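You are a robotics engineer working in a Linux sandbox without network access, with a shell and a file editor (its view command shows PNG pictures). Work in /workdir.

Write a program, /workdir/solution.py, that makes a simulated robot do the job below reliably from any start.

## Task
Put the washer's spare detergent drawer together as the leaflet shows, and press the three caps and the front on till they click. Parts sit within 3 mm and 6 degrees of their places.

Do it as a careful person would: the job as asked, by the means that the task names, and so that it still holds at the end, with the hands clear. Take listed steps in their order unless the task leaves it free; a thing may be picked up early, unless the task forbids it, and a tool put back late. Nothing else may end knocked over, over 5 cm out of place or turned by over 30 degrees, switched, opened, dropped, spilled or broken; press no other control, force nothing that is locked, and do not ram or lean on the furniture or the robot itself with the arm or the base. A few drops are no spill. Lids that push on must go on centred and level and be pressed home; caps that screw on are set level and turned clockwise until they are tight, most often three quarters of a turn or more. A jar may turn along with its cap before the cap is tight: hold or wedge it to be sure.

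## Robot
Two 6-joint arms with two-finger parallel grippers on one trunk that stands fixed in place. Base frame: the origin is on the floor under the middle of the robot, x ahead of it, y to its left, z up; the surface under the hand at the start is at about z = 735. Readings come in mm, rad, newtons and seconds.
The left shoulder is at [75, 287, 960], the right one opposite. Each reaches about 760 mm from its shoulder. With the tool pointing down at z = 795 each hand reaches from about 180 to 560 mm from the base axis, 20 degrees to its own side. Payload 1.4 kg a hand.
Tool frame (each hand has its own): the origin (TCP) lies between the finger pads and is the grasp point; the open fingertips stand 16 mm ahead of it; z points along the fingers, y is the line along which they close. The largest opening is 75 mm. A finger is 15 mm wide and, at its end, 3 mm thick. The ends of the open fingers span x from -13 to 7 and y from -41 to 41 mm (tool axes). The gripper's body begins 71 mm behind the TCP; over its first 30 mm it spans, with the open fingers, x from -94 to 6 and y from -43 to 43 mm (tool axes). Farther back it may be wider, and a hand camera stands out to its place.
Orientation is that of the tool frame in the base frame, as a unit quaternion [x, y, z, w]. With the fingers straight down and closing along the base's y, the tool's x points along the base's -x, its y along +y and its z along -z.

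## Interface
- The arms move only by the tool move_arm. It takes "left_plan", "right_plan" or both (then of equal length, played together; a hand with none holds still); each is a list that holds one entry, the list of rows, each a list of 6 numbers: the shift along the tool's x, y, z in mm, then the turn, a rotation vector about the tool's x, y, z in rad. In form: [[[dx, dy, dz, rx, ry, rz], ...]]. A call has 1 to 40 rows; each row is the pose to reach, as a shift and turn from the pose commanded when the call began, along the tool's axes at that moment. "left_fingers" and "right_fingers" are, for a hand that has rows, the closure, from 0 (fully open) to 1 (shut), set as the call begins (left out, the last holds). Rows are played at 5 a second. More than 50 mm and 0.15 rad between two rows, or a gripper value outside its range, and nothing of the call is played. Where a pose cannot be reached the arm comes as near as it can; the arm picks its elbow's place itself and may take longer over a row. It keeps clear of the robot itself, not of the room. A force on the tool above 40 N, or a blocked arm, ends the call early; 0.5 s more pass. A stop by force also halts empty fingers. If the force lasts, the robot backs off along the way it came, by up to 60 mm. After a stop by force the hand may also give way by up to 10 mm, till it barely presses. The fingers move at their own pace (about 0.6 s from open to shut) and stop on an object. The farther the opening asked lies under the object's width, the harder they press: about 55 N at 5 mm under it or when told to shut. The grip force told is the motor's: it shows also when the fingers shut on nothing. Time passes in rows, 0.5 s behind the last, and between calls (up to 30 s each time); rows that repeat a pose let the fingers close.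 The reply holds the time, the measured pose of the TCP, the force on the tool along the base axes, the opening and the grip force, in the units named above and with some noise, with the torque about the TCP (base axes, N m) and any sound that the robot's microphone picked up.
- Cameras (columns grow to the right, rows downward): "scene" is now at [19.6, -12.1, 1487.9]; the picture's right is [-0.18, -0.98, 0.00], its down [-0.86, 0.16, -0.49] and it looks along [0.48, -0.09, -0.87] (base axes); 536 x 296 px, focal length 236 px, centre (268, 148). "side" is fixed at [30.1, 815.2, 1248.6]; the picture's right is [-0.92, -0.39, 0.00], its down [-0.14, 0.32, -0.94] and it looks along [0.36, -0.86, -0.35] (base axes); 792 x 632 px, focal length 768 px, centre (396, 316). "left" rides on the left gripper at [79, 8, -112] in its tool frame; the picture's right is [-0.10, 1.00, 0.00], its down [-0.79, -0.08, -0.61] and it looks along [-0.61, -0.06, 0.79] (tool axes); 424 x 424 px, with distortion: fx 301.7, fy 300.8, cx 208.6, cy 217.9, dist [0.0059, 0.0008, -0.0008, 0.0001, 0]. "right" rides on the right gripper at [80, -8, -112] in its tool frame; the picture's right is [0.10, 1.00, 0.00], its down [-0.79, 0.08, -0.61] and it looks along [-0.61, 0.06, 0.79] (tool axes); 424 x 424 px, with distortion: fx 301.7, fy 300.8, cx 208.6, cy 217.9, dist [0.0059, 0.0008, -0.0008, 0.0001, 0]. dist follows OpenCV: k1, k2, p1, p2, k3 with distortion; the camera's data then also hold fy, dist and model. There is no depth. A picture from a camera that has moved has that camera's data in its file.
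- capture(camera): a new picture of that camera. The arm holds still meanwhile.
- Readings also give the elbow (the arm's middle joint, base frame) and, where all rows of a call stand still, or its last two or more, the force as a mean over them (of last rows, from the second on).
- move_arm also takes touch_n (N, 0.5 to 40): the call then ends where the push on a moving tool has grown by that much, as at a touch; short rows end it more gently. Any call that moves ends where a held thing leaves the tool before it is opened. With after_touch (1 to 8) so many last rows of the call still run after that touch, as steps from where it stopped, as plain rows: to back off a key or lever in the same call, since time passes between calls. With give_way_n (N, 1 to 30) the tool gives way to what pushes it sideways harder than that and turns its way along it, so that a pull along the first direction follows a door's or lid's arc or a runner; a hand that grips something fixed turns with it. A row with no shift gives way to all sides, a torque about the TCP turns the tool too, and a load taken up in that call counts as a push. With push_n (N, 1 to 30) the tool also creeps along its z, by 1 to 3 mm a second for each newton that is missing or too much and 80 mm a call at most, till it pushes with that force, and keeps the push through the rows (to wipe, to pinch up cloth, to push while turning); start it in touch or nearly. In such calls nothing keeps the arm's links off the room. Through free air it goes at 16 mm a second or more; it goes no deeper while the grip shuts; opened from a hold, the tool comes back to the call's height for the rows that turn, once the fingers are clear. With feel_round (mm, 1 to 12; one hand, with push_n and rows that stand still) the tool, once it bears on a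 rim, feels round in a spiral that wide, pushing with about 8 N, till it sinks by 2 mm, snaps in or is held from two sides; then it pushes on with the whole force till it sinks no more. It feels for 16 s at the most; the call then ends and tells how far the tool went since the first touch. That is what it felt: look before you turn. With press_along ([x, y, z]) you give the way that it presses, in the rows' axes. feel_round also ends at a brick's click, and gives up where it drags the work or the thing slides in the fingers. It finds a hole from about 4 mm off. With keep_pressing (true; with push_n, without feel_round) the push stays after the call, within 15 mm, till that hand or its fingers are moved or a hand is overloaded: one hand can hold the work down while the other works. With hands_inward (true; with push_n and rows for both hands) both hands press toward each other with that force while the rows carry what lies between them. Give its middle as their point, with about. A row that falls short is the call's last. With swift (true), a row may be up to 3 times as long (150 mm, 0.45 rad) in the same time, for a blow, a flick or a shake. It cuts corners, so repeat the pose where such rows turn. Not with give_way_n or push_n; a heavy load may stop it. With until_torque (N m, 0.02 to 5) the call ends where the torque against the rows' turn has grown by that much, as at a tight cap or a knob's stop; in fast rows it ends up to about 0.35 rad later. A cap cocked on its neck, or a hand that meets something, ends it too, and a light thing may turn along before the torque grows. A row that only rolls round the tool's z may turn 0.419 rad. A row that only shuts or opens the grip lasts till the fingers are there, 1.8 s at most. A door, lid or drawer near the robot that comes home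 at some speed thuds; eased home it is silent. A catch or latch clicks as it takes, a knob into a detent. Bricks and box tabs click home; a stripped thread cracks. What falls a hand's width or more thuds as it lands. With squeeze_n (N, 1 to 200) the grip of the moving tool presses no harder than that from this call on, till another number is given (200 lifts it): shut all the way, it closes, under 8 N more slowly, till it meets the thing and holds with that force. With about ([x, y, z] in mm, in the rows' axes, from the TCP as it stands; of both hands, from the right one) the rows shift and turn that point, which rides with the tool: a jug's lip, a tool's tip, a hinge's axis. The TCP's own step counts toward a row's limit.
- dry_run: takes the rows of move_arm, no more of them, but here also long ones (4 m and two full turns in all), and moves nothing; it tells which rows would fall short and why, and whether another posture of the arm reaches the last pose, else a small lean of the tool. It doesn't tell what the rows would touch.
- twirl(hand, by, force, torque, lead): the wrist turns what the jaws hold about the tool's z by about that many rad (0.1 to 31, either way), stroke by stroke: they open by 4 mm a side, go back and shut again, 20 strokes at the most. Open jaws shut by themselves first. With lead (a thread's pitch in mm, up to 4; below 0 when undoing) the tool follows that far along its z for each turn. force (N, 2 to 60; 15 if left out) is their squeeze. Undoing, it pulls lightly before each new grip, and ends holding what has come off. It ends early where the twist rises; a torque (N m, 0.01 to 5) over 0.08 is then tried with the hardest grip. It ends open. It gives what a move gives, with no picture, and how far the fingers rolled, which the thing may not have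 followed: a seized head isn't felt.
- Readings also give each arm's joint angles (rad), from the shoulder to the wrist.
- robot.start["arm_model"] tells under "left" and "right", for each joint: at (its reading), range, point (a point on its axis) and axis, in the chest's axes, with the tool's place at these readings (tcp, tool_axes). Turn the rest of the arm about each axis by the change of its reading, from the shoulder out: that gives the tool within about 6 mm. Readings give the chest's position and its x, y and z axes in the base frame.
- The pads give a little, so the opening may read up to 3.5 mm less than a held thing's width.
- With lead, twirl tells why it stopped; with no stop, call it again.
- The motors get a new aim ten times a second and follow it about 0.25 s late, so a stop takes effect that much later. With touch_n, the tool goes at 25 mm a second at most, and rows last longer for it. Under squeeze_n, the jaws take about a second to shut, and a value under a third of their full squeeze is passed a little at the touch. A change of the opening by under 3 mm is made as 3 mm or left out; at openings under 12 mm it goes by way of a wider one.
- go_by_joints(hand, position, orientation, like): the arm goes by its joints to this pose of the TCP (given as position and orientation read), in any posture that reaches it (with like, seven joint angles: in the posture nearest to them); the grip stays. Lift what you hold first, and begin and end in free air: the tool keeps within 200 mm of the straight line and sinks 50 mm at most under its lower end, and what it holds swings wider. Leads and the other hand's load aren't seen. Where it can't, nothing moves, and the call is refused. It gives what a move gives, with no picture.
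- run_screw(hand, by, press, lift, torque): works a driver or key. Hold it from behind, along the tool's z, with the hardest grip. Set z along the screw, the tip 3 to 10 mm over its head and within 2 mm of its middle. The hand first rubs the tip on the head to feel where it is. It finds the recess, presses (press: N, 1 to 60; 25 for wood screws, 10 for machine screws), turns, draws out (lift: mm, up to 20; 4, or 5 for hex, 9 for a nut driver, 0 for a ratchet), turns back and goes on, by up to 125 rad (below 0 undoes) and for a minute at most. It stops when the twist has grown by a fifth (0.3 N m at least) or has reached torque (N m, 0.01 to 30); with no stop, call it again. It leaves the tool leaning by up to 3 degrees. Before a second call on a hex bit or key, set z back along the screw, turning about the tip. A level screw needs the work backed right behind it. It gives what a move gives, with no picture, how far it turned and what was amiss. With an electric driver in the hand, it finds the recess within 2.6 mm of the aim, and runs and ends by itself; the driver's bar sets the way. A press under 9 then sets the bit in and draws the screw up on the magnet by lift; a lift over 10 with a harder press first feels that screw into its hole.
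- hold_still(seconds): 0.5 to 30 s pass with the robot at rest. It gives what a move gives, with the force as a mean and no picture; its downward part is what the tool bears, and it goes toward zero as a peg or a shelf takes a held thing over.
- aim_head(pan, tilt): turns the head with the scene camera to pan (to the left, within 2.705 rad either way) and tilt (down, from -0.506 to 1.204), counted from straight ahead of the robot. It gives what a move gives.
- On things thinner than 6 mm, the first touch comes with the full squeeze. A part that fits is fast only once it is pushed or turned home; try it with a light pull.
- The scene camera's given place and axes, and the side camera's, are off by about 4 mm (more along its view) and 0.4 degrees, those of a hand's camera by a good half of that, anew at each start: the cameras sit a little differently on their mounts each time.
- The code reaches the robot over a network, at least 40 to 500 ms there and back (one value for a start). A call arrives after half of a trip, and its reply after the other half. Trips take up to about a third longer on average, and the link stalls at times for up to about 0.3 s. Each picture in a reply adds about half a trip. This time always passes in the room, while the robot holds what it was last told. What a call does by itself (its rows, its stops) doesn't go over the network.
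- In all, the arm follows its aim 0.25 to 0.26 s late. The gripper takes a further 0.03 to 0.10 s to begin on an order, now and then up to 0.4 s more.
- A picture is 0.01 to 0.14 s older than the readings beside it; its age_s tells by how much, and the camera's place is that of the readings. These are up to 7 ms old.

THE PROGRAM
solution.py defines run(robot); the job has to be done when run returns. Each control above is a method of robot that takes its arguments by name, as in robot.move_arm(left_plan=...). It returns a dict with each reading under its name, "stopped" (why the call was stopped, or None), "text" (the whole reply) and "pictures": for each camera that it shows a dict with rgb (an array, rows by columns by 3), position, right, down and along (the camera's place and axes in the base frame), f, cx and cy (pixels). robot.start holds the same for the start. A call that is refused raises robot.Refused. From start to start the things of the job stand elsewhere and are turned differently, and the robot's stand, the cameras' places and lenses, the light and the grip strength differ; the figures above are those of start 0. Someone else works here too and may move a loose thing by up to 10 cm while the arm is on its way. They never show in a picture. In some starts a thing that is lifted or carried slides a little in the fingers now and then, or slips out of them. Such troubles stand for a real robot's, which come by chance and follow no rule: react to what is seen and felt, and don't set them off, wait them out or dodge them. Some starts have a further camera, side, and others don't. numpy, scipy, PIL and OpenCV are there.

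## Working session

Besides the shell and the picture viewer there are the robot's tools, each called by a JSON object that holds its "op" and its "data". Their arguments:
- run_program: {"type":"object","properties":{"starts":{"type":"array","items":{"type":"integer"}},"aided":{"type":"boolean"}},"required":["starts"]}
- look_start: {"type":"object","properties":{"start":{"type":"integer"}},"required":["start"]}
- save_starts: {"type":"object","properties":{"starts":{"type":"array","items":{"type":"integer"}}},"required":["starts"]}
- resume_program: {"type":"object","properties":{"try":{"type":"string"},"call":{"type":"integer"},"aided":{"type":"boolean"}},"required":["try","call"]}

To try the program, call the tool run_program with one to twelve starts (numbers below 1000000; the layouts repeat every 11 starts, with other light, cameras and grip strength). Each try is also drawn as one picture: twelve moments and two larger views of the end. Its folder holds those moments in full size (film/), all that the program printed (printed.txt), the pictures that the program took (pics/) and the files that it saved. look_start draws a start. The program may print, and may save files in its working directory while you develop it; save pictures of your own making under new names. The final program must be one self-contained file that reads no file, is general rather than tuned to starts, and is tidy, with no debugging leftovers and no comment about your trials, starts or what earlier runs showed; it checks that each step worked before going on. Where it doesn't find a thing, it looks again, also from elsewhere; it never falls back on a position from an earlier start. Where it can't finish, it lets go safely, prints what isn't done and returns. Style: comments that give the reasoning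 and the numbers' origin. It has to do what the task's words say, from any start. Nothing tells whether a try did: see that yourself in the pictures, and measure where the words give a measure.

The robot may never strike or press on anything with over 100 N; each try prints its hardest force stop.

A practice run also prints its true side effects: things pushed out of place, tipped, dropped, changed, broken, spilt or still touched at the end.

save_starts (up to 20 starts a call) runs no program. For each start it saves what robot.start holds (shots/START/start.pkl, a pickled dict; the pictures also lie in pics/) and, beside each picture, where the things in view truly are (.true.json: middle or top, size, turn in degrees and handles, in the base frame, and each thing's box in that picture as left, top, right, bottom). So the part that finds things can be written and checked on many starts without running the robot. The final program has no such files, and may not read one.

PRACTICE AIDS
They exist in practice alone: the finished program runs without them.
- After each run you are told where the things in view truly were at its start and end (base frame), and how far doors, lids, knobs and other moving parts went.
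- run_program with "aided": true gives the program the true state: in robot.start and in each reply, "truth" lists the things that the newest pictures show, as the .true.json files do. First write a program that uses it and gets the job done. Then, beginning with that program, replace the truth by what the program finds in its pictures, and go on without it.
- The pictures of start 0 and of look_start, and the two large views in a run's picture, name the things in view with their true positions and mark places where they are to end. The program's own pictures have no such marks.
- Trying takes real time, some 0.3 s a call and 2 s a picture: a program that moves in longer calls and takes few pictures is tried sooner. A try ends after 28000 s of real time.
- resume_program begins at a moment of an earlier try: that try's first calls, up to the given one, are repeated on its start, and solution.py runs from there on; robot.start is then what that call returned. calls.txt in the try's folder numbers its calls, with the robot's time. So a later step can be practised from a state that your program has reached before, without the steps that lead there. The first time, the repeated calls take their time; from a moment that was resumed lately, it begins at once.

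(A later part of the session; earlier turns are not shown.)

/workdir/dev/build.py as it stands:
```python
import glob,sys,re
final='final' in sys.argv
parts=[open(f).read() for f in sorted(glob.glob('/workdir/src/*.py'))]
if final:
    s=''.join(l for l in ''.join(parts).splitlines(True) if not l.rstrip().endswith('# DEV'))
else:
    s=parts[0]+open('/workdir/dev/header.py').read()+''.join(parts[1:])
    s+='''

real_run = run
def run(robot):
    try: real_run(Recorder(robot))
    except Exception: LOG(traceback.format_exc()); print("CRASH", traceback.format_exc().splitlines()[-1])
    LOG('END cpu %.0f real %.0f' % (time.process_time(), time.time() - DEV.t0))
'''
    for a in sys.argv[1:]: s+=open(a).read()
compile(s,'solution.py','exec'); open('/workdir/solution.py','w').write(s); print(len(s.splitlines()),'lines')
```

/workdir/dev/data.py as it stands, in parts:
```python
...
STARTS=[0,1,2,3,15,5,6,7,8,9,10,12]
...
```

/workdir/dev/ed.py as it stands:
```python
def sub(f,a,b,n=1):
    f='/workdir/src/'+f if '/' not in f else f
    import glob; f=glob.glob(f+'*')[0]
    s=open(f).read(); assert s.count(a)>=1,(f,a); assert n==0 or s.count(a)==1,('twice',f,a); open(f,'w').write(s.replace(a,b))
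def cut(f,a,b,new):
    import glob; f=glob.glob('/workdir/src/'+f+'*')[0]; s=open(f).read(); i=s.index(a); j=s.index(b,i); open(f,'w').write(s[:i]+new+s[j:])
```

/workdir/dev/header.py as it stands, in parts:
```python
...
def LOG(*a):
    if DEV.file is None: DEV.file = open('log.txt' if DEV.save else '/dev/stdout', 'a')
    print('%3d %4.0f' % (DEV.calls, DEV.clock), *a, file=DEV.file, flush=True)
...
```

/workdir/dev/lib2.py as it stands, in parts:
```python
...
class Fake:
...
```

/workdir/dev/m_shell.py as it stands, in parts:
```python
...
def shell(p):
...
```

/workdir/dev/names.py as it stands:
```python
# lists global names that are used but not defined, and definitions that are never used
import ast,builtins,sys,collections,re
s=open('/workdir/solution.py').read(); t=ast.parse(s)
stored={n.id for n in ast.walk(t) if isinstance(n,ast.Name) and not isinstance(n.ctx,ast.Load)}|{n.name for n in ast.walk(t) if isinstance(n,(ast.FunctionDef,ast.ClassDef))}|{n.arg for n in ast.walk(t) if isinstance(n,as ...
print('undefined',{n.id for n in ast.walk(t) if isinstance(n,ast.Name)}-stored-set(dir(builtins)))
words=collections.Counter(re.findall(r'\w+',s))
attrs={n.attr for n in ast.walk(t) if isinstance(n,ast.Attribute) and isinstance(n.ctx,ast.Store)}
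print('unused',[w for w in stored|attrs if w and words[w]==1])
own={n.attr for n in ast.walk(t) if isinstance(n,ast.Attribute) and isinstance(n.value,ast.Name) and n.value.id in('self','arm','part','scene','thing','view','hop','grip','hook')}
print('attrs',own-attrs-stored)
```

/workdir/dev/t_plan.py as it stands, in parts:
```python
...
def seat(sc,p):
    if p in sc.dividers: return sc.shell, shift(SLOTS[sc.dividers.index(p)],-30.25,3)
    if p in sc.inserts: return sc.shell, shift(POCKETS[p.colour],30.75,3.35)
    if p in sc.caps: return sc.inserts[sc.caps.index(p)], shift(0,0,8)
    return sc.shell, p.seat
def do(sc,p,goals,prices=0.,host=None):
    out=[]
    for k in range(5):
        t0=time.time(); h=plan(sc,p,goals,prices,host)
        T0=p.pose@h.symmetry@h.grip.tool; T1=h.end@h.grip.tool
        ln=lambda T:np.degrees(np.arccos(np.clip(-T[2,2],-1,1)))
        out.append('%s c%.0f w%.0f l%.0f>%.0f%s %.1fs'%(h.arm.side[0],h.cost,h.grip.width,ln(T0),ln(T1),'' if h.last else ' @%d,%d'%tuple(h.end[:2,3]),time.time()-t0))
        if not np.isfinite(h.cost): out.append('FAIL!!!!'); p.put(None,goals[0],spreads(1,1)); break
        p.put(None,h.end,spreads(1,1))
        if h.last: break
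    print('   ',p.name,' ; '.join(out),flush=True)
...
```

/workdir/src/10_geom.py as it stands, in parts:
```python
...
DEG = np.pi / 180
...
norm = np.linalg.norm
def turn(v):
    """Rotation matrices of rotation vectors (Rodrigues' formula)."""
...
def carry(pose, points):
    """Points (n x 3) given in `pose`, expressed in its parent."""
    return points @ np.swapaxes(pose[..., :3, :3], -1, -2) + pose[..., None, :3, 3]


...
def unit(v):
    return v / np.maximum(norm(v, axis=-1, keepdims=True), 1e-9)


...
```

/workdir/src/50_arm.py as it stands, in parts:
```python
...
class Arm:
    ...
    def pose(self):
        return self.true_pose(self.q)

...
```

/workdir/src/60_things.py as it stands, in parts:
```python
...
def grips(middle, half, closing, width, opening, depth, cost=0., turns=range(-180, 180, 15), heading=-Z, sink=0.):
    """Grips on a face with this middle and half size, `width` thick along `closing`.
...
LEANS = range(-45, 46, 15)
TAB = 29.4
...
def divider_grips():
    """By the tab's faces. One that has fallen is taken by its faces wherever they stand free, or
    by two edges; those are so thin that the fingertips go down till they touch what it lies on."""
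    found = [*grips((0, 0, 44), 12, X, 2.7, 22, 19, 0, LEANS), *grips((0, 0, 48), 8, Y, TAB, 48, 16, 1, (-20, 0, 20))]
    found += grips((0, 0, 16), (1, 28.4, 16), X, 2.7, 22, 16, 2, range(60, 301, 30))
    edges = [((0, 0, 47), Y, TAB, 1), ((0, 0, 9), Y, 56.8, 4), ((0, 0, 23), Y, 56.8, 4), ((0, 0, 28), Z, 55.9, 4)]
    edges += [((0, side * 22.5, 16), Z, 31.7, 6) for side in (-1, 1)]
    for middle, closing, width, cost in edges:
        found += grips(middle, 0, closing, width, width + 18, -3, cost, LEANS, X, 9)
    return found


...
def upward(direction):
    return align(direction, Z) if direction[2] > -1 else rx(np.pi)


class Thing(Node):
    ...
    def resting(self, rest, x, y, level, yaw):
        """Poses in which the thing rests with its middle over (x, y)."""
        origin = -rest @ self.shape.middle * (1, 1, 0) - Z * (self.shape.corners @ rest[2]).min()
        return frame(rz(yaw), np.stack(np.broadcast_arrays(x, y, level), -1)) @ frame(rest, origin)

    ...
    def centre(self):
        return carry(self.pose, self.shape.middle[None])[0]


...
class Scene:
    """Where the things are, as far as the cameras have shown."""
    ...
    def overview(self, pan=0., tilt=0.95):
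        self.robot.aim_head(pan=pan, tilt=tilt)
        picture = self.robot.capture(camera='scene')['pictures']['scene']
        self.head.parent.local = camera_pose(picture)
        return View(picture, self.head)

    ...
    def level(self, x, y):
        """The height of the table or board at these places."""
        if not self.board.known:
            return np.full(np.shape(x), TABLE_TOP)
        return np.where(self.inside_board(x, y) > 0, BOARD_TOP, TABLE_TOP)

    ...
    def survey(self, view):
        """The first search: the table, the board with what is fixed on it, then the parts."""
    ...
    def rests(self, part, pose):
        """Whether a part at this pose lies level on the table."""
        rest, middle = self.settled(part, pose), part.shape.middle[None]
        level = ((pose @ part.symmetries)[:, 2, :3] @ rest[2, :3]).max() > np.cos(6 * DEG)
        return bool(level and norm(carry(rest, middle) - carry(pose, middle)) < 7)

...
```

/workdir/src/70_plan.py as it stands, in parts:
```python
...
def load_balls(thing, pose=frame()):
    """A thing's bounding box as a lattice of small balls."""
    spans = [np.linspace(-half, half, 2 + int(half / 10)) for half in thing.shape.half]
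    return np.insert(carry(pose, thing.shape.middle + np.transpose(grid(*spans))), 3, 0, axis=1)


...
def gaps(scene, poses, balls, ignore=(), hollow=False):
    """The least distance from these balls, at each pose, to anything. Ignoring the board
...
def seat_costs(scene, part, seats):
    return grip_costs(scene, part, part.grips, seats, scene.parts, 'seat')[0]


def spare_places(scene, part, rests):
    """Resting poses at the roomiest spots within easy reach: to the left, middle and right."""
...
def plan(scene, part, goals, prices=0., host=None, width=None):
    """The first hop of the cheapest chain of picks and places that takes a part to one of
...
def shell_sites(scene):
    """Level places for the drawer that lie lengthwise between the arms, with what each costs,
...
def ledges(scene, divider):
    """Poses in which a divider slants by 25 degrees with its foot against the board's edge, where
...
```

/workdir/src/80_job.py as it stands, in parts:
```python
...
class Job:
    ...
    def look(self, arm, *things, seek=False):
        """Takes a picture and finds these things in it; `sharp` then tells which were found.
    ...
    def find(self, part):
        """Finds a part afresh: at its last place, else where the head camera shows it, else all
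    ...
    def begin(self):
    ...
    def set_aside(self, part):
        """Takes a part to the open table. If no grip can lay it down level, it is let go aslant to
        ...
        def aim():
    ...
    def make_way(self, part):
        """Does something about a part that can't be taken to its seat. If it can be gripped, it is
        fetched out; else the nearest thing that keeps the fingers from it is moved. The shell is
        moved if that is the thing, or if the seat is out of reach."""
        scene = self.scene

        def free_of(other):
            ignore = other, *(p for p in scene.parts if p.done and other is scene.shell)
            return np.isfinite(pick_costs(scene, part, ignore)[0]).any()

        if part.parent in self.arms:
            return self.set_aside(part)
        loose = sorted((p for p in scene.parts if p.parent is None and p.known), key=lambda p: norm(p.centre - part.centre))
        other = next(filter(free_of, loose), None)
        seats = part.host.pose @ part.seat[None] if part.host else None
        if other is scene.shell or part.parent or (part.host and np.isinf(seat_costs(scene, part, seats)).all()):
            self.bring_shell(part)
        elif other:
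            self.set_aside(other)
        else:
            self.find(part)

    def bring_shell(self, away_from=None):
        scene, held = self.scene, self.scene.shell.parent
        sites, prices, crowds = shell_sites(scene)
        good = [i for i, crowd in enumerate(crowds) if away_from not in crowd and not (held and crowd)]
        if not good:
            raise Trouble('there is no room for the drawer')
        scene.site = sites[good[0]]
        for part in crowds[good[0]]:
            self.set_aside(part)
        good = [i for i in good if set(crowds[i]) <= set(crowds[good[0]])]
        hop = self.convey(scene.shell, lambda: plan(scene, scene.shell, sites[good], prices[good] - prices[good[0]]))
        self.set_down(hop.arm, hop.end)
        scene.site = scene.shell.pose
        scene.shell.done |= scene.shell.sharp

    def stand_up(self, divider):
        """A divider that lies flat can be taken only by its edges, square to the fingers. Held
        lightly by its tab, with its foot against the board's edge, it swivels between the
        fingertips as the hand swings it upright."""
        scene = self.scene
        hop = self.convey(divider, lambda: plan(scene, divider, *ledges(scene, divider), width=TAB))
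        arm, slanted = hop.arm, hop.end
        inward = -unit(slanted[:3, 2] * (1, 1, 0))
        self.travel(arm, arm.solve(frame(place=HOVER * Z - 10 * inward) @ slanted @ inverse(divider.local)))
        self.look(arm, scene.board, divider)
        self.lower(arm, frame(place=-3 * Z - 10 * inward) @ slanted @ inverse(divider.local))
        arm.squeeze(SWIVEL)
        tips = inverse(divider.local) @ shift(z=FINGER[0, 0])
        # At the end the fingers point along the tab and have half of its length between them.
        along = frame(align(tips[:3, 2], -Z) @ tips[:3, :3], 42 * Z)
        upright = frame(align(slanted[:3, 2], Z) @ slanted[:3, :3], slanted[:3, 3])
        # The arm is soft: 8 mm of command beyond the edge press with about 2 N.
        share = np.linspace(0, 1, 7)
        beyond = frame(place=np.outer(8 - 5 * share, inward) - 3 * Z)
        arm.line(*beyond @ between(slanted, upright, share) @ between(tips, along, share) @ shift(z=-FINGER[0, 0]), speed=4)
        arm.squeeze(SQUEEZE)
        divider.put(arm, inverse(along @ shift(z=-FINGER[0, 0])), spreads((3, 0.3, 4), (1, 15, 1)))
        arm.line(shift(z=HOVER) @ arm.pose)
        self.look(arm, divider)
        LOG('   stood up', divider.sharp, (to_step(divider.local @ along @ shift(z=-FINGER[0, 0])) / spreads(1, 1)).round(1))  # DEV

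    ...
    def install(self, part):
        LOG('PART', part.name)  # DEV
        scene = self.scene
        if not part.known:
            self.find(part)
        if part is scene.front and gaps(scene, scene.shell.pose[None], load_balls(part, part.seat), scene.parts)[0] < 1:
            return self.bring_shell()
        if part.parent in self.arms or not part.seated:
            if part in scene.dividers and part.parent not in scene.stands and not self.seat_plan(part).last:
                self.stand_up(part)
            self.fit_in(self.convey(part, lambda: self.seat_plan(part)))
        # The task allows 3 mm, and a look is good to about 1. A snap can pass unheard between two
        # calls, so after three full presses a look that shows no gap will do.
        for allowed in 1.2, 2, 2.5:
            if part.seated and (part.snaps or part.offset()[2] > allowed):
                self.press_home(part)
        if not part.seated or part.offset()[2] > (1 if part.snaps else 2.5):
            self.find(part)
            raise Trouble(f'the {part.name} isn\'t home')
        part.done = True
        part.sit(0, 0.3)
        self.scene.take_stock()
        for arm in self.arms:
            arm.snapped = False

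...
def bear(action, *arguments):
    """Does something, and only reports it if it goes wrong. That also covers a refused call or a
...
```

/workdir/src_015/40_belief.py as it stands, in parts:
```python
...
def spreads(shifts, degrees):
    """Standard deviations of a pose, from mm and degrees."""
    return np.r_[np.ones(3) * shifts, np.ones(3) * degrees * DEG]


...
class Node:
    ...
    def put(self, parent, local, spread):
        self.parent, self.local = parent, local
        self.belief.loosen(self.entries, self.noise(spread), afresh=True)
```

```bash
cd /workdir/dev && cat > x8.py <<'EOF'
from ed import *
sub('80','''        self.look(arm, scene.board, divider)
''','''        self.look(arm, divider)
''')
sub('80','''        if not part.known:
            self.find(part)
        if part is scene.front and gaps(scene, scene.shell.pose[None], load_balls(part, part.seat), scene.parts)[0] < 1:
            return self.bring_shell()
''','''        if not part.known or (part.seated and not part.sharp):
            self.find(part)
        # If the shell has been pushed up to the board, that would keep the front from going down.
        under = carry(scene.shell.pose @ part.in_shell, part.shape.corners)
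        if (scene.level(*under.T[:2]) > under[:, 2] + 3).any():
            return self.bring_shell()
''')
cut('80','''        if part.parent in self.arms:
            return self.set_aside(part)''','    def bring_shell','''        if part.parent in self.arms:
            return self.set_aside(part)
        if part.host and np.isinf(seat_costs(scene, part, part.host.pose @ part.seat[None])).all():
            return self.bring_shell(part)
        loose = [p for p in scene.parts if p.parent is None and p.known]
        other = next(filter(free_of, [part, *sorted(loose, key=lambda p: norm(p.centre - part.centre))]), None)
        if other is None:
            self.find(part)
        elif other is scene.shell or other.parent:
            self.bring_shell(part)
        else:
            self.set_aside(other)

''')
sub('60','''        found += grips(middle, 0, closing, width, width + 18, -3, cost, LEANS, X, 9)
''','''        for angle in LEANS:
            found += grips(middle, 0, closing, width, width + 18, -3, cost + abs(angle) / 10, [angle], X, 9)
''')
EOF
python3 x8.py; cat > e3.py <<'EOF'


# experiment: lays each divider flat, then installs it
def assemble(self):
    scene = self.scene
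    self.begin()
    tries = dict.fromkeys(scene.parts, 0)
    while not scene.shell.done and tries[scene.shell] < 4: bear(self.advance, [scene.shell], tries)
    for d in scene.dividers:
        LOG('LAY', d.name)
        bear(self.set_aside, d)
        while not d.done and tries[d] < 3: bear(self.advance, [d], tries)
Job.assemble = assemble
EOF
cd ..; export OMP_NUM_THREADS=1; python3 dev/build.py; python3 dev/names.py; sed -i 's/h=plan(sc,p,goals,prices,host)/h=plan(sc,p,goals,prices,host)/' dev/t_plan.py; cd dev; (timeout 500 python3 t_plan.py 0 > o0.txt 2>&1 &) ; timeout 500 python3 t_plan.py 1 > o1.txt 2>&1; sleep 15; grep -v leaflet o0.txt o1.txt -h | cut -c1-200 | grep -v " cap [lr] c[0-9] w24 l[0-9]*>[0-9]* [0-9.]*s$"
```

```text
2279 lines
undefined set()
unused ['attempt', 'nodes', '__getattr__', 'os', 'P']
attrs set()
0 shell [450. -32.] -81 sites 71 [280. -40. 735.] 100 46.6 [] 1.4s
    shell r c4 w3 l0>0 0.2s
      -> [280. -40. 735.] 100
    first divider r c2 w3 l0>0 0.1s
    second divider r c2 w3 l0>0 0.1s
    green insert l c4 w56 l4>0 0.2s
    yellow insert l c2 w56 l5>0 0.2s
    blue insert l c17 w56 l22>30 @320,380 1.4s ; l c3 w56 l0>0 0.2s
    green cap r c43 w24 l3>5 @380,-440 2.9s ; r c23 w24 l40>45 @420,60 2.9s ; l c2 w24 l0>0 0.2s
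    front r c42 w53 l45>45 @524,30 1.2s ; l c22 w27 l45>45 @303,459 1.2s ; l c2 w27 l0>0 0.1s
2 shell [456. 235.] -12 sites 120 [300.   0. 735.] 90 56.6 [] 2.2s
    shell l c4 w3 l0>0 0.2s
      -> [310.   0. 735.] 85
    first divider r c10 w3 l15>15 0.1s
    second divider r c10 w3 l15>15 0.1s
    green insert l c10 w56 l12>15 0.2s
    yellow insert l c10 w56 l12>15 0.2s
    blue insert l c39 w56 l53>30 @380,402 0.9s ; l c21 w56 l45>45 @380,380 1.0s ; l c3 w56 l0>0 0.2s
    green cap r c45 w24 l18>19 @440,-200 1.9s ; l c23 w24 l40>45 @380,380 2.1s ; l c2 w24 l0>0 0.1s
    yellow cap r c16 w24 l30>30 @480,-240 1.9s ; r c2 w24 l0>0 0.2s
    blue cap l c16 w24 l30>30 @380,380 1.9s ; l c2 w24 l0>0 0.1s
    front l c44 w53 l45>45 @356,481 0.8s ; l c22 w27 l45>45 @336,458 0.8s ; l c2 w27 l0>0 0.1s
15 shell [456.  -8.] -91 sites 120 [270.   0. 735.] 90 24.6 [] 1.7s
    shell l c25 w3 l15>15 0.2s
      -> [280. -40. 735.] 95
    first divider r c2 w3 l0>0 0.1s
    second divider r c2 w3 l0>0 0.1s
    green insert l c2 w56 l3>0 0.2s
    yellow insert l c9 w56 l9>15 0.2s
    blue insert r c19 w3 l30>30 @500,100 1.2s ; l c3 w56 l0>0 0.2s
    green cap r c41 w24 l5>5 @510,-78 2.7s ; l c23 w24 l40>45 @500,-60 2.7s ; r c2 w24 l0>0 0.2s
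    front r c14 w27 l11>0 @496,-100 1.2s ; r c2 w27 l0>0 0.1s
6 shell [552.   2.] 78 sites 120 [280.   0. 735.] 85 26.3 [] 1.9s
    shell r c6 w3 l30>30 0.2s
      -> [280.   0. 735.] 85
    first divider r c2 w3 l0>0 0.1s
    second divider r c2 w3 l0>0 0.1s
    green insert l c22 w56 l34>45 @440,320 1.3s ; l c5 w56 l0>0 0.2s
    yellow insert l c12 w56 l18>15 1.3s
    blue insert l c3 w56 l3>0 0.1s
    yellow cap r c26 w24 l41>45 @500,60 2.7s ; l c2 w24 l0>0 0.1s
    blue cap l c23 w24 l40>45 @340,400 2.7s ; l c2 w24 l0>0 0.1s
    front r c4 w27 l1>0 0.0s
8 shell [589.  40.] 75 sites 120 [300. -20. 735.] 80 14.7 [] 2.4s
    shell r c9 w3 l45>45 0.2s
      -> [300. -20. 735.] 80
    first divider r c2 w3 l0>0 0.1s
    second divider r c2 w3 l0>0 0.1s
    green insert l c2 w56 l2>0 0.2s
    yellow insert l c2 w56 l2>0 0.2s
    blue insert l c12 w56 l6>15 1.1s
    green cap r c44 w24 l4>5 @378,-409 2.4s ; r c23 w24 l40>45 @500,60 2.4s ; l c2 w24 l0>0 0.1s
    blue cap l c46 w42 l15>5 @390,398 2.4s ; l c23 w24 l40>45 @380,380 2.4s ; l c2 w24 l0>0 0.1s
    front r c7 w27 l4>0 0.0s
10 shell [594.  44.] 3 sites 120 [300.   0. 735.] 90 34.1 [] 2.2s
    shell l c6 w3 l30>30 0.2s
      -> [320.   0. 735.] -90
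    first divider r c2 w3 l0>0 0.1s
    second divider r c2 w3 l0>0 0.1s
    green insert l c10 w56 l13>15 0.2s
    yellow insert l c10 w56 l16>15 0.2s
    blue insert l c22 w3 l42>45 @380,380 1.1s ; l c2 w56 l0>0 0.2s
    green cap r c40 w24 l39>50 @360,-420 2.5s ; r c2 w24 l0>0 0.1s
    blue cap l c23 w24 l41>45 @380,380 2.5s ; l c2 w24 l0>0 0.1s
    front r c43 w53 l46>45 @381,-436 0.8s ; r c22 w27 l45>45 @316,-360 0.8s ; r c2 w27 l0>0 0.1s
1 shell [ 523. -126.] -90 sites 120 [300.   0. 735.] 90 37.0 [] 1.8s
    shell r c2 w3 l0>0 0.2s
      -> [300.   0. 735.] 90
    first divider r c2 w3 l0>0 0.1s
    second divider r c2 w3 l0>0 0.1s
    green insert r c10 w56 l12>15 0.2s
    yellow insert l c17 w56 l32>30 @360,300 1.0s ; l c2 w56 l0>0 0.2s
    blue insert l c22 w56 l40>45 @500,-100 1.0s ; r c2 w56 l0>0 0.2s
    green cap r c49 w42 l45>5 @320,-480 2.1s ; r c23 w24 l40>45 @500,-100 2.2s ; r c2 w24 l0>0 0.1s
    yellow cap r c11 w24 l14>15 0.1s
    blue cap l c23 w24 l41>45 @360,300 2.4s ; l c2 w24 l0>0 0.1s
    front r c52 w53 l45>45 @361,-316 0.8s ; r c30 w27 l45>45 @343,-301 0.8s ; r c10 w27 l15>15 0.1s
3 shell [460. -59.] -87 sites 120 [270.   0. 735.] 90 28.5 [] 1.6s
    shell r c4 w3 l0>0 0.2s
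      -> [270.   0. 735.] 90
    first divider r c2 w3 l0>0 0.1s
    second divider r c2 w3 l0>0 0.1s
    green insert l c20 w56 l42>45 @340,360 1.3s ; l c2 w56 l0>0 0.2s
    yellow insert l c1 w56 l4>0 0.2s
    blue insert l c16 w56 l27>30 @500,-100 1.2s ; r c2 w56 l0>0 0.2s
    green cap r c63 w18 l37>34 @500,-40 2.6s ; l c23 w24 l40>45 @360,340 2.8s ; l c2 w24 l0>0 0.1s
    front r c4 w27 l1>0 0.1s
5 shell [436. 241.] -38 sites 120 [300.   0. 735.] 90 34.8 [] 2.2s
    shell l c5 w3 l0>0 0.2s
      -> [310.   0. 735.] 105
    first divider r c10 w3 l15>15 0.1s
    second divider r c4 w3 l0>0 0.1s
    green insert l c21 w3 l37>45 @360,360 1.0s ; l c2 w56 l0>0 0.2s
    yellow insert l c2 w56 l6>0 0.2s
    blue insert l c3 w56 l3>0 0.2s
    green cap r c16 w24 l30>30 @460,100 2.0s ; l c2 w24 l0>0 0.2s
    yellow cap r c16 w24 l30>30 @460,100 2.1s ; l c2 w24 l0>0 0.2s
    blue cap l c48 w24 l34>34 @320,319 2.1s ; l c24 w24 l36>50 @380,380 2.3s ; l c2 w24 l0>0 0.1s
    front l c44 w53 l46>45 @356,481 0.8s ; l c22 w27 l45>45 @336,458 0.8s ; l c2 w27 l0>0 0.1s
7 shell [509. 152.] -9 sites 120 [300.   0. 735.] 90 47.7 [] 2.2s
    shell l c4 w3 l0>0 0.2s
      -> [310.   0. 735.] 95
    first divider r c10 w3 l15>15 0.1s
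    second divider r c2 w3 l0>0 0.1s
    green insert l c18 w3 l28>30 @380,320 1.0s ; l c2 w56 l0>0 0.2s
    yellow insert l c4 w56 l4>0 0.2s
    blue insert l c23 w3 l42>45 @360,440 1.1s ; l c3 w56 l0>0 0.2s
    green cap r c24 w24 l42>45 @380,-320 2.3s ; r c2 w24 l0>0 0.2s
    yellow cap r c16 w24 l30>30 @480,20 2.4s ; l c2 w24 l0>0 0.2s
    blue cap l c44 w24 l19>19 @510,118 2.4s ; l c23 w24 l40>45 @380,380 2.5s ; l c2 w24 l0>0 0.1s
    front l c18 w27 l29>30 @336,459 0.8s ; l c2 w27 l0>0 0.1s
9 shell [588.  40.] 5 sites 120 [320. -40. 735.] -90 16.5 [] 2.4s
    shell l c5 w3 l30>30 0.2s
      -> [320. -40. 735.] -90
    first divider r c2 w3 l0>0 0.1s
    second divider r c2 w3 l0>0 0.1s
    green insert l c10 w56 l17>15 0.2s
    yellow insert l c5 w56 l2>0 0.2s
    blue insert r c4 w56 l0>0 0.2s
    green cap r c24 w24 l42>45 @360,-420 2.4s ; r c2 w24 l0>0 0.2s
    blue cap l c24 w24 l41>45 @480,-60 2.4s ; r c2 w24 l0>0 0.2s
    front r c58 w53 l19>15 @386,-420 0.8s ; r c42 w53 l45>45 @381,-436 0.8s ; r c22 w27 l45>45 @296,-458 0.8s ; r c2 w27 l0>0 0.1s
```

```bash
cd /workdir/dev && cat > t25.py <<'EOF'
from lib2 import *
import t_plan_fn
EOF
cat > t25.py <<'EOF'
from lib2 import *
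ln=lambda T:np.degrees(np.arccos(np.clip(-T[2,2],-1,1)))
def do(sc,p,aim):
    out=[]
    for k in range(4):
        t0=time.time(); h=aim()
        if not np.isfinite(h.cost): out.append('FAIL!!!!'); break
        T0=p.pose@h.symmetry@h.grip.tool; T1=h.end@h.grip.tool
        out.append('%s c%.0f w%.0f l%.0f>%.0f @%d,%d %.1fs'%(h.arm.side[0],h.cost,h.grip.width,ln(T0),ln(T1),*h.end[:2,3],time.time()-t0))
        p.put(None,h.end,spreads(1,1))
        if h.last: break
    return ' ; '.join(out)
rng=np.random.default_rng(int(sys.argv[1]))
for s in STARTS[int(sys.argv[1]):6:2]:
    r=Fake(s); sc=Scene(r); sc.survey(sc.overview())
    poses,prices,bl=shell_sites(sc); sc.shell.put(None,poses[0],spreads(1,1)); sc.site=poses[0]
    d=sc.dividers[0]; print(s,len(d.grips),len(sc.inserts[0].grips),len(sc.front.grips),len(ledges(sc,d)[0]),sc.board.pose[:3,3])
    print('  aside',do(sc,d,lambda:plan(sc,d,spare_places(sc,d,[upward(unit(np.array([1,0,1.])))]))))
    for k in range(3):
        pl=spare_places(sc,d,d.rests); d.put(None,pl[rng.integers(len(pl))],spreads(1,1))
        print('  flat',d.centre.round(),do(sc,d,lambda:plan(sc,d,*ledges(sc,d),width=TAB)))
    for k in range(6):
        tilt=rng.choice([0,10,20,30]); yaw=rng.integers(4)*90+rng.normal()*2
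        P=sc.shell.pose@d.resting(turn(rng.choice([-1,1])*tilt*DEG*(X if k%2 else Y))@d.rests[0],rng.choice([-88,-12,72]),-30.25,3.,yaw*DEG)
        d.put(None,P,spreads(1,1))
        print('  channel',tilt,round(yaw),do(sc,d,lambda:plan(sc,d,*ledges(sc,d),width=TAB)))
EOF
export OMP_NUM_THREADS=1; (timeout 500 python3 t25.py 0 > o0.txt 2>&1 &) ; timeout 500 python3 t25.py 1 > o1.txt 2>&1; sleep 10; cat o0.txt o1.txt; cd ..; python3 dev/build.py dev/e3.py; timeout 200 python3 dev/smoke.py 30; tail -5 /tmp/smoke/log.txt
```

```text
0 108 160 98 18 [480.65 -36.76 735.01]
  aside r c5 w3 l0>45 @519,-20 0.6s
  flat [ 320. -300.  736.] r c14 w29 l15>10 @392,-252 0.9s
  flat [500.  60. 745.] l c28 w29 l15>40 @426,340 0.8s
  flat [440.  20. 745.] l c8 w29 l0>25 @407,337 0.4s
  channel 10 90 l c34 w57 l10>0 @286,484 0.9s ; l c7 w29 l0>25 @407,337 0.3s
  channel 30 183 l c44 w32 l15>15 @272,460 0.8s ; l c7 w29 l0>25 @407,337 0.3s
  channel 20 177 l c16 w29 l10>5 @407,337 0.9s
  channel 30 175 l c41 w29 l33>10 @407,337 0.9s
  channel 0 269 r c34 w56 l0>0 @415,6 0.9s ; l c7 w29 l0>25 @407,337 0.4s
  channel 30 1 l c40 w56 l0>30 @275,473 0.9s ; l c7 w29 l0>25 @407,337 0.3s
2 108 160 98 16 [554.56 238.03 735.01]
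  aside r c5 w29 l20>25 @400,-279 0.5s
  flat [500. 240. 745.] l c30 w29 l0>0 @500,212 0.7s ; l c11 w29 l15>10 @435,197 0.3s
  flat [500. 240. 745.] l c11 w29 l15>10 @435,197 0.3s
  flat [360. 300. 736.] l c11 w29 l15>10 @435,197 0.3s
  channel 0 -1 l c37 w57 l0>0 @360,327 0.7s ; l c11 w29 l15>10 @435,197 0.3s
  channel 10 180 l c40 w57 l10>0 @513,215 0.7s ; l c11 w29 l15>10 @435,197 0.3s
  channel 30 269 l c8 w29 l15>10 @435,197 0.3s
  channel 30 180 l c41 w56 l15>15 @387,300 0.7s ; l c11 w29 l15>10 @435,197 0.3s
  channel 20 180 l c36 w57 l20>0 @513,215 0.7s ; l c11 w29 l15>10 @435,197 0.3s
  channel 10 90 l c39 w56 l10>0 @387,300 0.8s ; l c11 w29 l15>10 @435,197 0.3s
15 108 160 98 7 [484.55 -18.67 735.  ]
  aside r c5 w3 l0>45 @517,129 0.6s
  flat [460.   0. 745.] r c11 w29 l0>25 @553,-401 0.3s
  flat [500.  60. 745.] r c21 w29 l30>5 @553,-401 0.8s
  flat [ 300. -460.  736.] r c11 w29 l0>25 @553,-401 0.3s
  channel 20 93 l c36 w57 l20>0 @286,484 0.8s ; l c8 w29 l0>25 @555,361 0.3s
  channel 10 269 l c18 w29 l10>25 @372,303 0.8s
  channel 0 184 r c38 w57 l0>0 @313,-435 0.9s ; r c11 w29 l0>25 @553,-401 0.3s
  channel 30 88 l c36 w56 l30>0 @275,446 0.8s ; l c8 w29 l0>25 @555,361 0.3s
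  channel 30 -3 r c38 w57 l30>0 @327,-460 0.8s ; r c11 w29 l0>25 @553,-401 0.3s
  channel 0 271 l c12 w29 l0>25 @372,303 0.3s
1 108 160 98 12 [ 554.15 -136.93  735.01]
  aside r c5 w3 l0>45 @519,-100 0.5s
  flat [ 500. -100.  745.] r c21 w29 l15>40 @493,-518 0.7s
  flat [500. -20. 745.] l c16 w29 l30>5 @474,243 0.8s
  flat [ 320. -380.  736.] r c15 w29 l0>25 @493,-518 0.8s
  channel 30 -3 r c41 w57 l30>0 @333,-435 0.7s ; r c15 w29 l0>25 @493,-518 0.8s
  channel 10 269 l c13 w29 l10>25 @474,243 0.7s
  channel 10 181 l c20 w29 l5>10 @433,202 0.7s
  channel 30 269 r c42 w56 l30>0 @295,-446 0.7s ; r c15 w29 l0>25 @493,-518 0.7s
  channel 30 1 l c36 w57 l30>0 @360,327 0.7s ; l c7 w29 l0>25 @474,243 0.3s
  channel 0 88 l c36 w57 l0>0 @360,327 0.7s ; l c7 w29 l0>25 @474,243 0.3s
3 108 160 98 20 [490.48 -66.77 735.  ]
  aside r c5 w3 l0>45 @499,-100 0.6s
  flat [420. 360. 736.] l c8 w29 l0>25 @391,309 0.3s
  flat [340. 360. 736.] l c7 w29 l0>25 @391,309 0.3s
  flat [ 480. -120.  745.] r c8 w29 l0>25 @378,-193 0.3s
  channel 0 93 r c34 w56 l0>0 @453,-15 0.9s ; l c7 w29 l0>25 @391,309 0.4s
  channel 20 266 l c9 w29 l20>25 @391,309 0.3s
  channel 30 90 l c38 w57 l15>15 @326,384 0.9s ; l c7 w29 l0>25 @391,309 0.3s
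  channel 10 184 l c39 w56 l5>15 @500,72 0.9s ; l c7 w29 l0>25 @391,309 0.3s
  channel 10 274 l c7 w29 l10>25 @391,309 0.3s
  channel 10 -1 l c36 w57 l10>0 @340,387 0.9s ; l c7 w29 l0>25 @391,309 0.3s
5 108 160 98 23 [546.38 247.2  735.  ]
  aside r c5 w29 l20>25 @400,-279 0.4s
  flat [480. 260. 745.] l c10 w29 l0>25 @427,307 0.3s
  flat [380. 320. 736.] l c29 w29 l0>0 @380,347 0.7s ; l c10 w29 l0>25 @427,307 0.3s
  flat [300. 360. 736.] l c29 w29 l0>0 @380,347 0.8s ; l c10 w29 l0>25 @427,307 0.3s
  channel 20 269 l c8 w29 l5>10 @427,187 0.3s
  channel 10 90 l c36 w56 l10>0 @407,320 0.8s ; l c10 w29 l0>25 @427,307 0.3s
  channel 20 269 l c8 w29 l5>10 @427,187 0.3s
  channel 30 1 l c42 w57 l30>0 @407,320 0.7s ; l c10 w29 l0>25 @427,307 0.3s
  channel 0 179 l c40 w29 l0>25 @427,307 0.7s
  channel 0 2 l c36 w57 l0>0 @380,347 0.8s ; l c10 w29 l0>25 @427,307 0.3s
2292 lines
 65   35       follow shell -0.02 jump 10.4 2.9
 65   35       hunt shell 0.2 False
 65   35       rummage shell [0.1  0.08 0.08 0.07 0.07 0.08 0.08 0.05 0.05 0.05 0.05 0.05 0.03 0.04]
 68   37       follow shell 0.02 jump 1.0 2.0
 68   37       hunt shell 0.2 False
```

{"op": "run_program", "data": {"starts": [22,23,24,25,26,27,28,29], "aided": true}}

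```text
start 22: the program ran to its end; ended at 652 s after 238 calls; force stops 0; side effects: none; picture: runs/016_start22/film.png
truly, at the start (base frame, mm): detergent drawer shell middle [445.0, -33.0, 762.0], turned -81.0 degrees; divider middle [454.0, -320.0, 772.0], turned -81.0 degrees; divider middle [463.0, -380.0, 772.0], turned -81.0 degrees; green insert middle [433.0, 139.0, 767.0], turned -148.0 degrees; yellow insert middle [373.0, 229.0, 767.0], turned -90.0 degrees; blue insert middle [556.0, 261.0, 766.0], turned 158.0 degrees; green siphon cap middle [533.0, -504.0, 745.0], turned -20.0 degrees; yellow siphon cap middle [542.0, -306.0, 765.0], turned -81.0 degrees; blue siphon cap middle [459.0, 267.0, 765.0], turned -81.0 degrees; drawer front middle [511.0, -208.0, 761.0], turned -79.0 degrees; small orange t-shirt middle [501.0, 518.0, 766.0], its own corners (two of the hem, then the upper outer ends) [[469.0, 507.0, 744.0], [495.0, 500.0, 736.0], [559.0, 432.0, 736.0], [474.0, 618.0, 737.0]], the middle of its top edge [545.0, 535.0, 737.0], 21% lying open; small folded t-shirt middle [308.0, 777.0, 766.0], turned -89.0 degrees; small folded t-shirt middle [307.0, 780.0, 745.0], turned -91.0 degrees
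truly, at the end (base frame, mm): detergent drawer shell middle [273.0, -61.0, 753.0], turned 100.0 degrees; divider middle [313.0, -109.0, 767.0], turned 100.0 degrees; divider middle [300.0, 458.0, 736.0], turned -118.0 degrees; green insert middle [433.0, 139.0, 767.0], turned -148.0 degrees; yellow insert middle [373.0, 229.0, 767.0], turned -90.0 degrees; blue insert middle [557.0, 261.0, 766.0], turned 159.0 degrees; green siphon cap middle [533.0, -504.0, 745.0], turned -20.0 degrees; yellow siphon cap middle [543.0, -307.0, 765.0], turned -81.0 degrees; blue siphon cap middle [459.0, 267.0, 765.0], turned -81.0 degrees; drawer front middle [511.0, -208.0, 761.0], turned 33.0 degrees; small folded t-shirt middle [308.0, 777.0, 766.0], turned -89.0 degrees; small folded t-shirt middle [307.0, 780.0, 745.0], turned -91.0 degrees
Not done: green insert, yellow insert, blue insert, front, green cap, yellow cap, blue cap, second divider

start 23: the program ran to its end; ended at 833 s after 289 calls; force stops 0; side effects: none; picture: runs/016_start23/film.png
truly, at the start (base frame, mm): detergent drawer shell middle [515.0, -128.0, 762.0], turned -90.0 degrees; divider middle [480.0, -413.0, 772.0], turned -90.0 degrees; divider middle [480.0, -473.0, 772.0], turned -90.0 degrees; green insert middle [371.0, -233.0, 758.0], turned 152.0 degrees; yellow insert middle [562.0, 63.0, 767.0], turned -32.0 degrees; blue insert middle [659.0, 74.0, 767.0], turned 2.0 degrees; green siphon cap middle [585.0, -564.0, 745.0], turned -2.0 degrees; yellow siphon cap middle [570.0, -413.0, 765.0], turned -90.0 degrees; blue siphon cap middle [559.0, 168.0, 755.0], turned 62.0 degrees; drawer front middle [513.0, -350.0, 761.0], turned -82.0 degrees; small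 orange t-shirt middle [551.0, 418.0, 766.0], its own corners (two of the hem, then the upper outer ends) [[519.0, 407.0, 744.0], [545.0, 400.0, 736.0], [609.0, 332.0, 736.0], [524.0, 518.0, 737.0]], the middle of its top edge [595.0, 435.0, 737.0], 21% lying open; small folded t-shirt middle [358.0, 677.0, 766.0], turned -89.0 degrees; small folded t-shirt middle [357.0, 680.0, 745.0], turned -91.0 degrees
truly, at the end (base frame, mm): detergent drawer shell middle [299.0, -12.0, 753.0], turned 90.0 degrees; divider middle [330.0, -67.0, 767.0], turned -90.0 degrees; divider middle [330.0, 18.0, 767.0], turned -90.0 degrees; green insert middle [371.0, -233.0, 758.0], turned 152.0 degrees; yellow insert middle [562.0, 63.0, 767.0], turned -32.0 degrees; blue insert middle [659.0, 74.0, 767.0], turned 2.0 degrees; green siphon cap middle [585.0, -564.0, 745.0], turned -2.0 degrees; yellow siphon cap middle [570.0, -413.0, 765.0], turned -90.0 degrees; blue siphon cap middle [560.0, 167.0, 754.0], turned -1.0 degrees; drawer front middle [513.0, -350.0, 761.0], turned -71.0 degrees; small folded t-shirt middle [358.0, 677.0, 766.0], turned -89.0 degrees; small folded t-shirt middle [357.0, 680.0, 745.0], turned -91.0 degrees
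the first divider isn't home
the first divider isn't rightly between the fingers
Not done: green insert, yellow insert, blue insert, front, green cap, yellow cap, blue cap

start 24: the program ran to its end; ended at 621 s after 240 calls; force stops 0; side effects: none; picture: runs/016_start24/film.png
truly, at the start (base frame, mm): detergent drawer shell middle [442.0, 236.0, 762.0], turned -12.0 degrees; divider middle [477.0, -36.0, 772.0], turned -90.0 degrees; divider middle [477.0, -96.0, 772.0], turned -90.0 degrees; green insert middle [485.0, 441.0, 767.0], turned 19.0 degrees; yellow insert middle [433.0, 593.0, 767.0], turned -122.0 degrees; blue insert middle [667.0, 374.0, 765.0], turned -19.0 degrees; green siphon cap middle [552.0, -201.0, 745.0], turned -65.0 degrees; yellow siphon cap middle [567.0, -35.0, 765.0], turned -90.0 degrees; blue siphon cap middle [568.0, 545.0, 765.0], turned -90.0 degrees; drawer front middle [514.0, 39.0, 761.0], turned -128.0 degrees; washer drawer parts board middle [540.0, 240.0, 745.0], turned -90.0 degrees
truly, at the end (base frame, mm): detergent drawer shell middle [316.0, 3.0, 753.0], turned 94.0 degrees; divider middle [351.0, -50.0, 767.0], turned -86.0 degrees; divider middle [343.0, 36.0, 767.0], turned -86.0 degrees; green insert middle [485.0, 441.0, 767.0], turned 19.0 degrees; yellow insert middle [433.0, 593.0, 767.0], turned -122.0 degrees; blue insert middle [667.0, 374.0, 765.0], turned -19.0 degrees; green siphon cap middle [552.0, -201.0, 745.0], turned -65.0 degrees; yellow siphon cap middle [567.0, -35.0, 765.0], turned -90.0 degrees; blue siphon cap middle [568.0, 545.0, 765.0], turned -90.0 degrees; drawer front middle [513.0, 39.0, 761.0], turned -105.0 degrees
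the right arm halted: stopped in row 22 (right hand): the held thing left the tool; the commanded pose is now the measured one
Not done: green insert, yellow insert, blue insert, front, green cap, yellow cap, blue cap

start 25: the program ran to its end; ended at 623 s after 238 calls; force stops 0; side effects: none; picture: runs/016_start25/film.png
truly, at the start (base frame, mm): detergent drawer shell middle [453.0, -54.0, 762.0], turned -86.0 degrees; divider middle [437.0, -341.0, 772.0], turned -86.0 degrees; divider middle [441.0, -400.0, 772.0], turned -86.0 degrees; green insert middle [591.0, 0.0, 767.0], turned 137.0 degrees; yellow insert middle [433.0, 187.0, 767.0], turned 9.0 degrees; blue insert middle [582.0, 206.0, 767.0], turned -144.0 degrees; green siphon cap middle [541.0, -433.0, 755.0], turned -177.0 degrees; yellow siphon cap middle [527.0, -335.0, 765.0], turned -86.0 degrees; blue siphon cap middle [494.0, 244.0, 765.0], turned -86.0 degrees; drawer front middle [467.0, -263.0, 770.0], turned -86.0 degrees; small orange t-shirt middle [501.0, 518.0, 766.0], its own corners (two of the hem, then the upper outer ends) [[469.0, 507.0, 744.0], [495.0, 500.0, 736.0], [559.0, 432.0, 736.0], [474.0, 618.0, 737.0]], the middle of its top edge [545.0, 535.0, 737.0], 21% lying open; small folded t-shirt middle [308.0, 777.0, 766.0], turned -89.0 degrees; small folded t-shirt middle [307.0, 780.0, 745.0], turned -91.0 degrees
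truly, at the end (base frame, mm): detergent drawer shell middle [277.0, -42.0, 753.0], turned 95.0 degrees; divider middle [313.0, 359.0, 736.0], turned -60.0 degrees; divider middle [304.0, -9.0, 767.0], turned 95.0 degrees; green insert middle [591.0, 0.0, 767.0], turned 137.0 degrees; yellow insert middle [433.0, 187.0, 767.0], turned 9.0 degrees; blue insert middle [582.0, 206.0, 767.0], turned -144.0 degrees; green siphon cap middle [541.0, -430.0, 755.0], turned 112.0 degrees; yellow siphon cap middle [527.0, -335.0, 765.0], turned -86.0 degrees; blue siphon cap middle [494.0, 244.0, 765.0], turned -86.0 degrees; drawer front middle [467.0, -264.0, 770.0], turned -86.0 degrees; small folded t-shirt middle [308.0, 777.0, 766.0], turned -89.0 degrees; small folded t-shirt middle [307.0, 780.0, 745.0], turned -91.0 degrees
the right arm halted: stopped in row 33 (right hand): the held thing left the tool; the commanded pose is now the measured one
the first divider isn't rightly between the fingers
Not done: green insert, yellow insert, blue insert, front, green cap, yellow cap, blue cap, first divider

start 26: the program ran to its end; ended at 25 s after 12 calls; force stops 0; side effects: none; picture: runs/016_start26/film.png
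truly, at the start (base frame, mm): detergent drawer shell middle [456.0, -11.0, 762.0], turned -91.0 degrees; divider middle [415.0, -295.0, 772.0], turned -91.0 degrees; divider middle [414.0, -355.0, 772.0], turned -91.0 degrees; green insert middle [381.0, 210.0, 767.0], turned -14.0 degrees; yellow insert middle [454.0, 390.0, 763.0], turned -106.0 degrees; blue insert middle [600.0, -93.0, 767.0], turned 73.0 degrees; green siphon cap middle [486.0, -369.0, 755.0], turned 89.0 degrees; yellow siphon cap middle [505.0, -297.0, 765.0], turned -91.0 degrees; blue siphon cap middle [523.0, 283.0, 765.0], turned -91.0 degrees; drawer front middle [452.0, -221.0, 770.0], turned -91.0 degrees; washer drawer parts board middle [486.0, -21.0, 745.0], turned -91.0 degrees
truly, at the end (base frame, mm): detergent drawer shell middle [456.0, -11.0, 762.0], turned -91.0 degrees; divider middle [415.0, -295.0, 772.0], turned -91.0 degrees; divider middle [414.0, -355.0, 772.0], turned -91.0 degrees; green insert middle [381.0, 210.0, 767.0], turned -14.0 degrees; yellow insert middle [454.0, 390.0, 763.0], turned -106.0 degrees; blue insert middle [600.0, -93.0, 767.0], turned 73.0 degrees; green siphon cap middle [486.0, -369.0, 755.0], turned 89.0 degrees; yellow siphon cap middle [505.0, -297.0, 765.0], turned -91.0 degrees; blue siphon cap middle [523.0, 283.0, 765.0], turned -91.0 degrees; drawer front middle [452.0, -221.0, 770.0], turned -91.0 degrees
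the board with the parts is not to be seen
Not done: shell, green insert, yellow insert, blue insert, front, green cap, yellow cap, blue cap, first divider, second divider

start 27: the program ran to its end; ended at 763 s after 285 calls; force stops 0; side effects: none; picture: runs/016_start27/film.png
truly, at the start (base frame, mm): detergent drawer shell middle [434.0, 243.0, 762.0], turned -37.0 degrees; divider middle [478.0, -25.0, 772.0], turned -90.0 degrees; divider middle [478.0, -85.0, 772.0], turned -90.0 degrees; green insert middle [671.0, 260.0, 765.0], turned -74.0 degrees; yellow insert middle [398.0, 622.0, 763.0], turned -59.0 degrees; blue insert middle [524.0, 441.0, 767.0], turned 125.0 degrees; green siphon cap middle [568.0, -85.0, 765.0], turned -90.0 degrees; yellow siphon cap middle [568.0, -25.0, 765.0], turned -90.0 degrees; blue siphon cap middle [572.0, 533.0, 755.0], turned -170.0 degrees; drawer front middle [509.0, 53.0, 761.0], turned -94.0 degrees; washer drawer parts board middle [543.0, 250.0, 745.0], turned -90.0 degrees
truly, at the end (base frame, mm): detergent drawer shell middle [319.0, 0.0, 753.0], turned 99.0 degrees; divider middle [357.0, -49.0, 767.0], turned -81.0 degrees; divider middle [344.0, 35.0, 767.0], turned -81.0 degrees; green insert middle [671.0, 260.0, 765.0], turned -74.0 degrees; yellow insert middle [398.0, 622.0, 763.0], turned -59.0 degrees; blue insert middle [524.0, 441.0, 767.0], turned 125.0 degrees; green siphon cap middle [568.0, -85.0, 765.0], turned -90.0 degrees; yellow siphon cap middle [568.0, -25.0, 765.0], turned -90.0 degrees; blue siphon cap middle [571.0, 536.0, 755.0], turned 120.0 degrees; drawer front middle [509.0, 53.0, 761.0], turned -59.0 degrees
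Not done: green insert, yellow insert, blue insert, front, green cap, yellow cap, blue cap

start 28: the program ran to its end; ended at 760 s after 256 calls; force stops 0; side effects: none; picture: runs/016_start28/film.png
truly, at the start (base frame, mm): detergent drawer shell middle [548.0, 6.0, 762.0], turned 79.0 degrees; divider middle [445.0, -269.0, 772.0], turned -88.0 degrees; divider middle [446.0, -329.0, 772.0], turned -88.0 degrees; green insert middle [627.0, 241.0, 765.0], turned -9.0 degrees; yellow insert middle [542.0, 359.0, 767.0], turned -56.0 degrees; blue insert middle [260.0, 265.0, 758.0], turned 69.0 degrees; green siphon cap middle [536.0, -326.0, 765.0], turned -88.0 degrees; yellow siphon cap middle [518.0, -235.0, 755.0], turned 24.0 degrees; blue siphon cap middle [512.0, 234.0, 755.0], turned -71.0 degrees; drawer front middle [478.0, -193.0, 770.0], turned -88.0 degrees; small orange t-shirt middle [501.0, 568.0, 766.0], its own corners (two of the hem, then the upper outer ends) [[469.0, 557.0, 744.0], [495.0, 550.0, 736.0], [559.0, 482.0, 736.0], [474.0, 668.0, 737.0]], the middle of its top edge [545.0, 585.0, 737.0], 21% lying open; small folded t-shirt middle [308.0, 827.0, 766.0], turned -89.0 degrees; small folded t-shirt middle [307.0, 830.0, 745.0], turned -91.0 degrees
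truly, at the end (base frame, mm): detergent drawer shell middle [284.0, 41.0, 753.0], turned 98.0 degrees; divider middle [326.0, -41.0, 745.0], turned 3.0 degrees; divider middle [309.0, 75.0, 767.0], turned -82.0 degrees; green insert middle [627.0, 241.0, 765.0], turned -9.0 degrees; yellow insert middle [543.0, 359.0, 767.0], turned -56.0 degrees; blue insert middle [260.0, 265.0, 758.0], turned 69.0 degrees; green siphon cap middle [536.0, -326.0, 765.0], turned -89.0 degrees; yellow siphon cap middle [519.0, -237.0, 755.0], turned -46.0 degrees; blue siphon cap middle [514.0, 235.0, 755.0], turned 0.0 degrees; drawer front middle [478.0, -193.0, 770.0], turned -89.0 degrees; small folded t-shirt middle [308.0, 827.0, 766.0], turned -89.0 degrees; small folded t-shirt middle [307.0, 830.0, 745.0], turned -91.0 degrees
the first divider or its seat is not to be seen
the left arm halted: stopped in row 6 (left hand): the held thing left the tool; the commanded pose is now the measured one
the first divider slipped out of the fingers
Not done: green insert, yellow insert, blue insert, front, green cap, yellow cap, blue cap, first divider

start 29: the program ran to its end; ended at 1066 s after 336 calls; force stops 0; side effects: none; picture: runs/016_start29/film.png
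truly, at the start (base frame, mm): detergent drawer shell middle [504.0, 154.0, 762.0], turned -9.0 degrees; divider middle [498.0, -124.0, 772.0], turned -87.0 degrees; divider middle [501.0, -184.0, 772.0], turned -87.0 degrees; green insert middle [636.0, 313.0, 767.0], turned 71.0 degrees; yellow insert middle [461.0, 503.0, 767.0], turned -175.0 degrees; blue insert middle [641.0, 469.0, 767.0], turned 92.0 degrees; green siphon cap middle [590.0, -288.0, 745.0], turned -85.0 degrees; yellow siphon cap middle [588.0, -120.0, 765.0], turned -87.0 degrees; blue siphon cap middle [553.0, 379.0, 755.0], turned 132.0 degrees; drawer front middle [530.0, -47.0, 770.0], turned -87.0 degrees; washer drawer parts board middle [550.0, 154.0, 745.0], turned -87.0 degrees
truly, at the end (base frame, mm): detergent drawer shell middle [318.0, -2.0, 753.0], turned -81.0 degrees; divider middle [298.0, 459.0, 736.0], turned -90.0 degrees; divider middle [371.0, 316.0, 736.0], turned -1.0 degrees; green insert middle [636.0, 313.0, 767.0], turned 71.0 degrees; yellow insert middle [461.0, 503.0, 767.0], turned -175.0 degrees; blue insert middle [641.0, 469.0, 767.0], turned 92.0 degrees; green siphon cap middle [590.0, -288.0, 745.0], turned -85.0 degrees; yellow siphon cap middle [588.0, -120.0, 765.0], turned -87.0 degrees; blue siphon cap middle [551.0, 377.0, 755.0], turned -157.0 degrees; drawer front middle [530.0, -47.0, 770.0], turned -87.0 degrees
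the first divider or its seat is not to be seen
the first divider doesn't keep still
the second divider doesn't keep still
the second divider doesn't keep still
the second divider doesn't keep still
Not done: green insert, yellow insert, blue insert, front, green cap, yellow cap, blue cap, first divider, second divider
```

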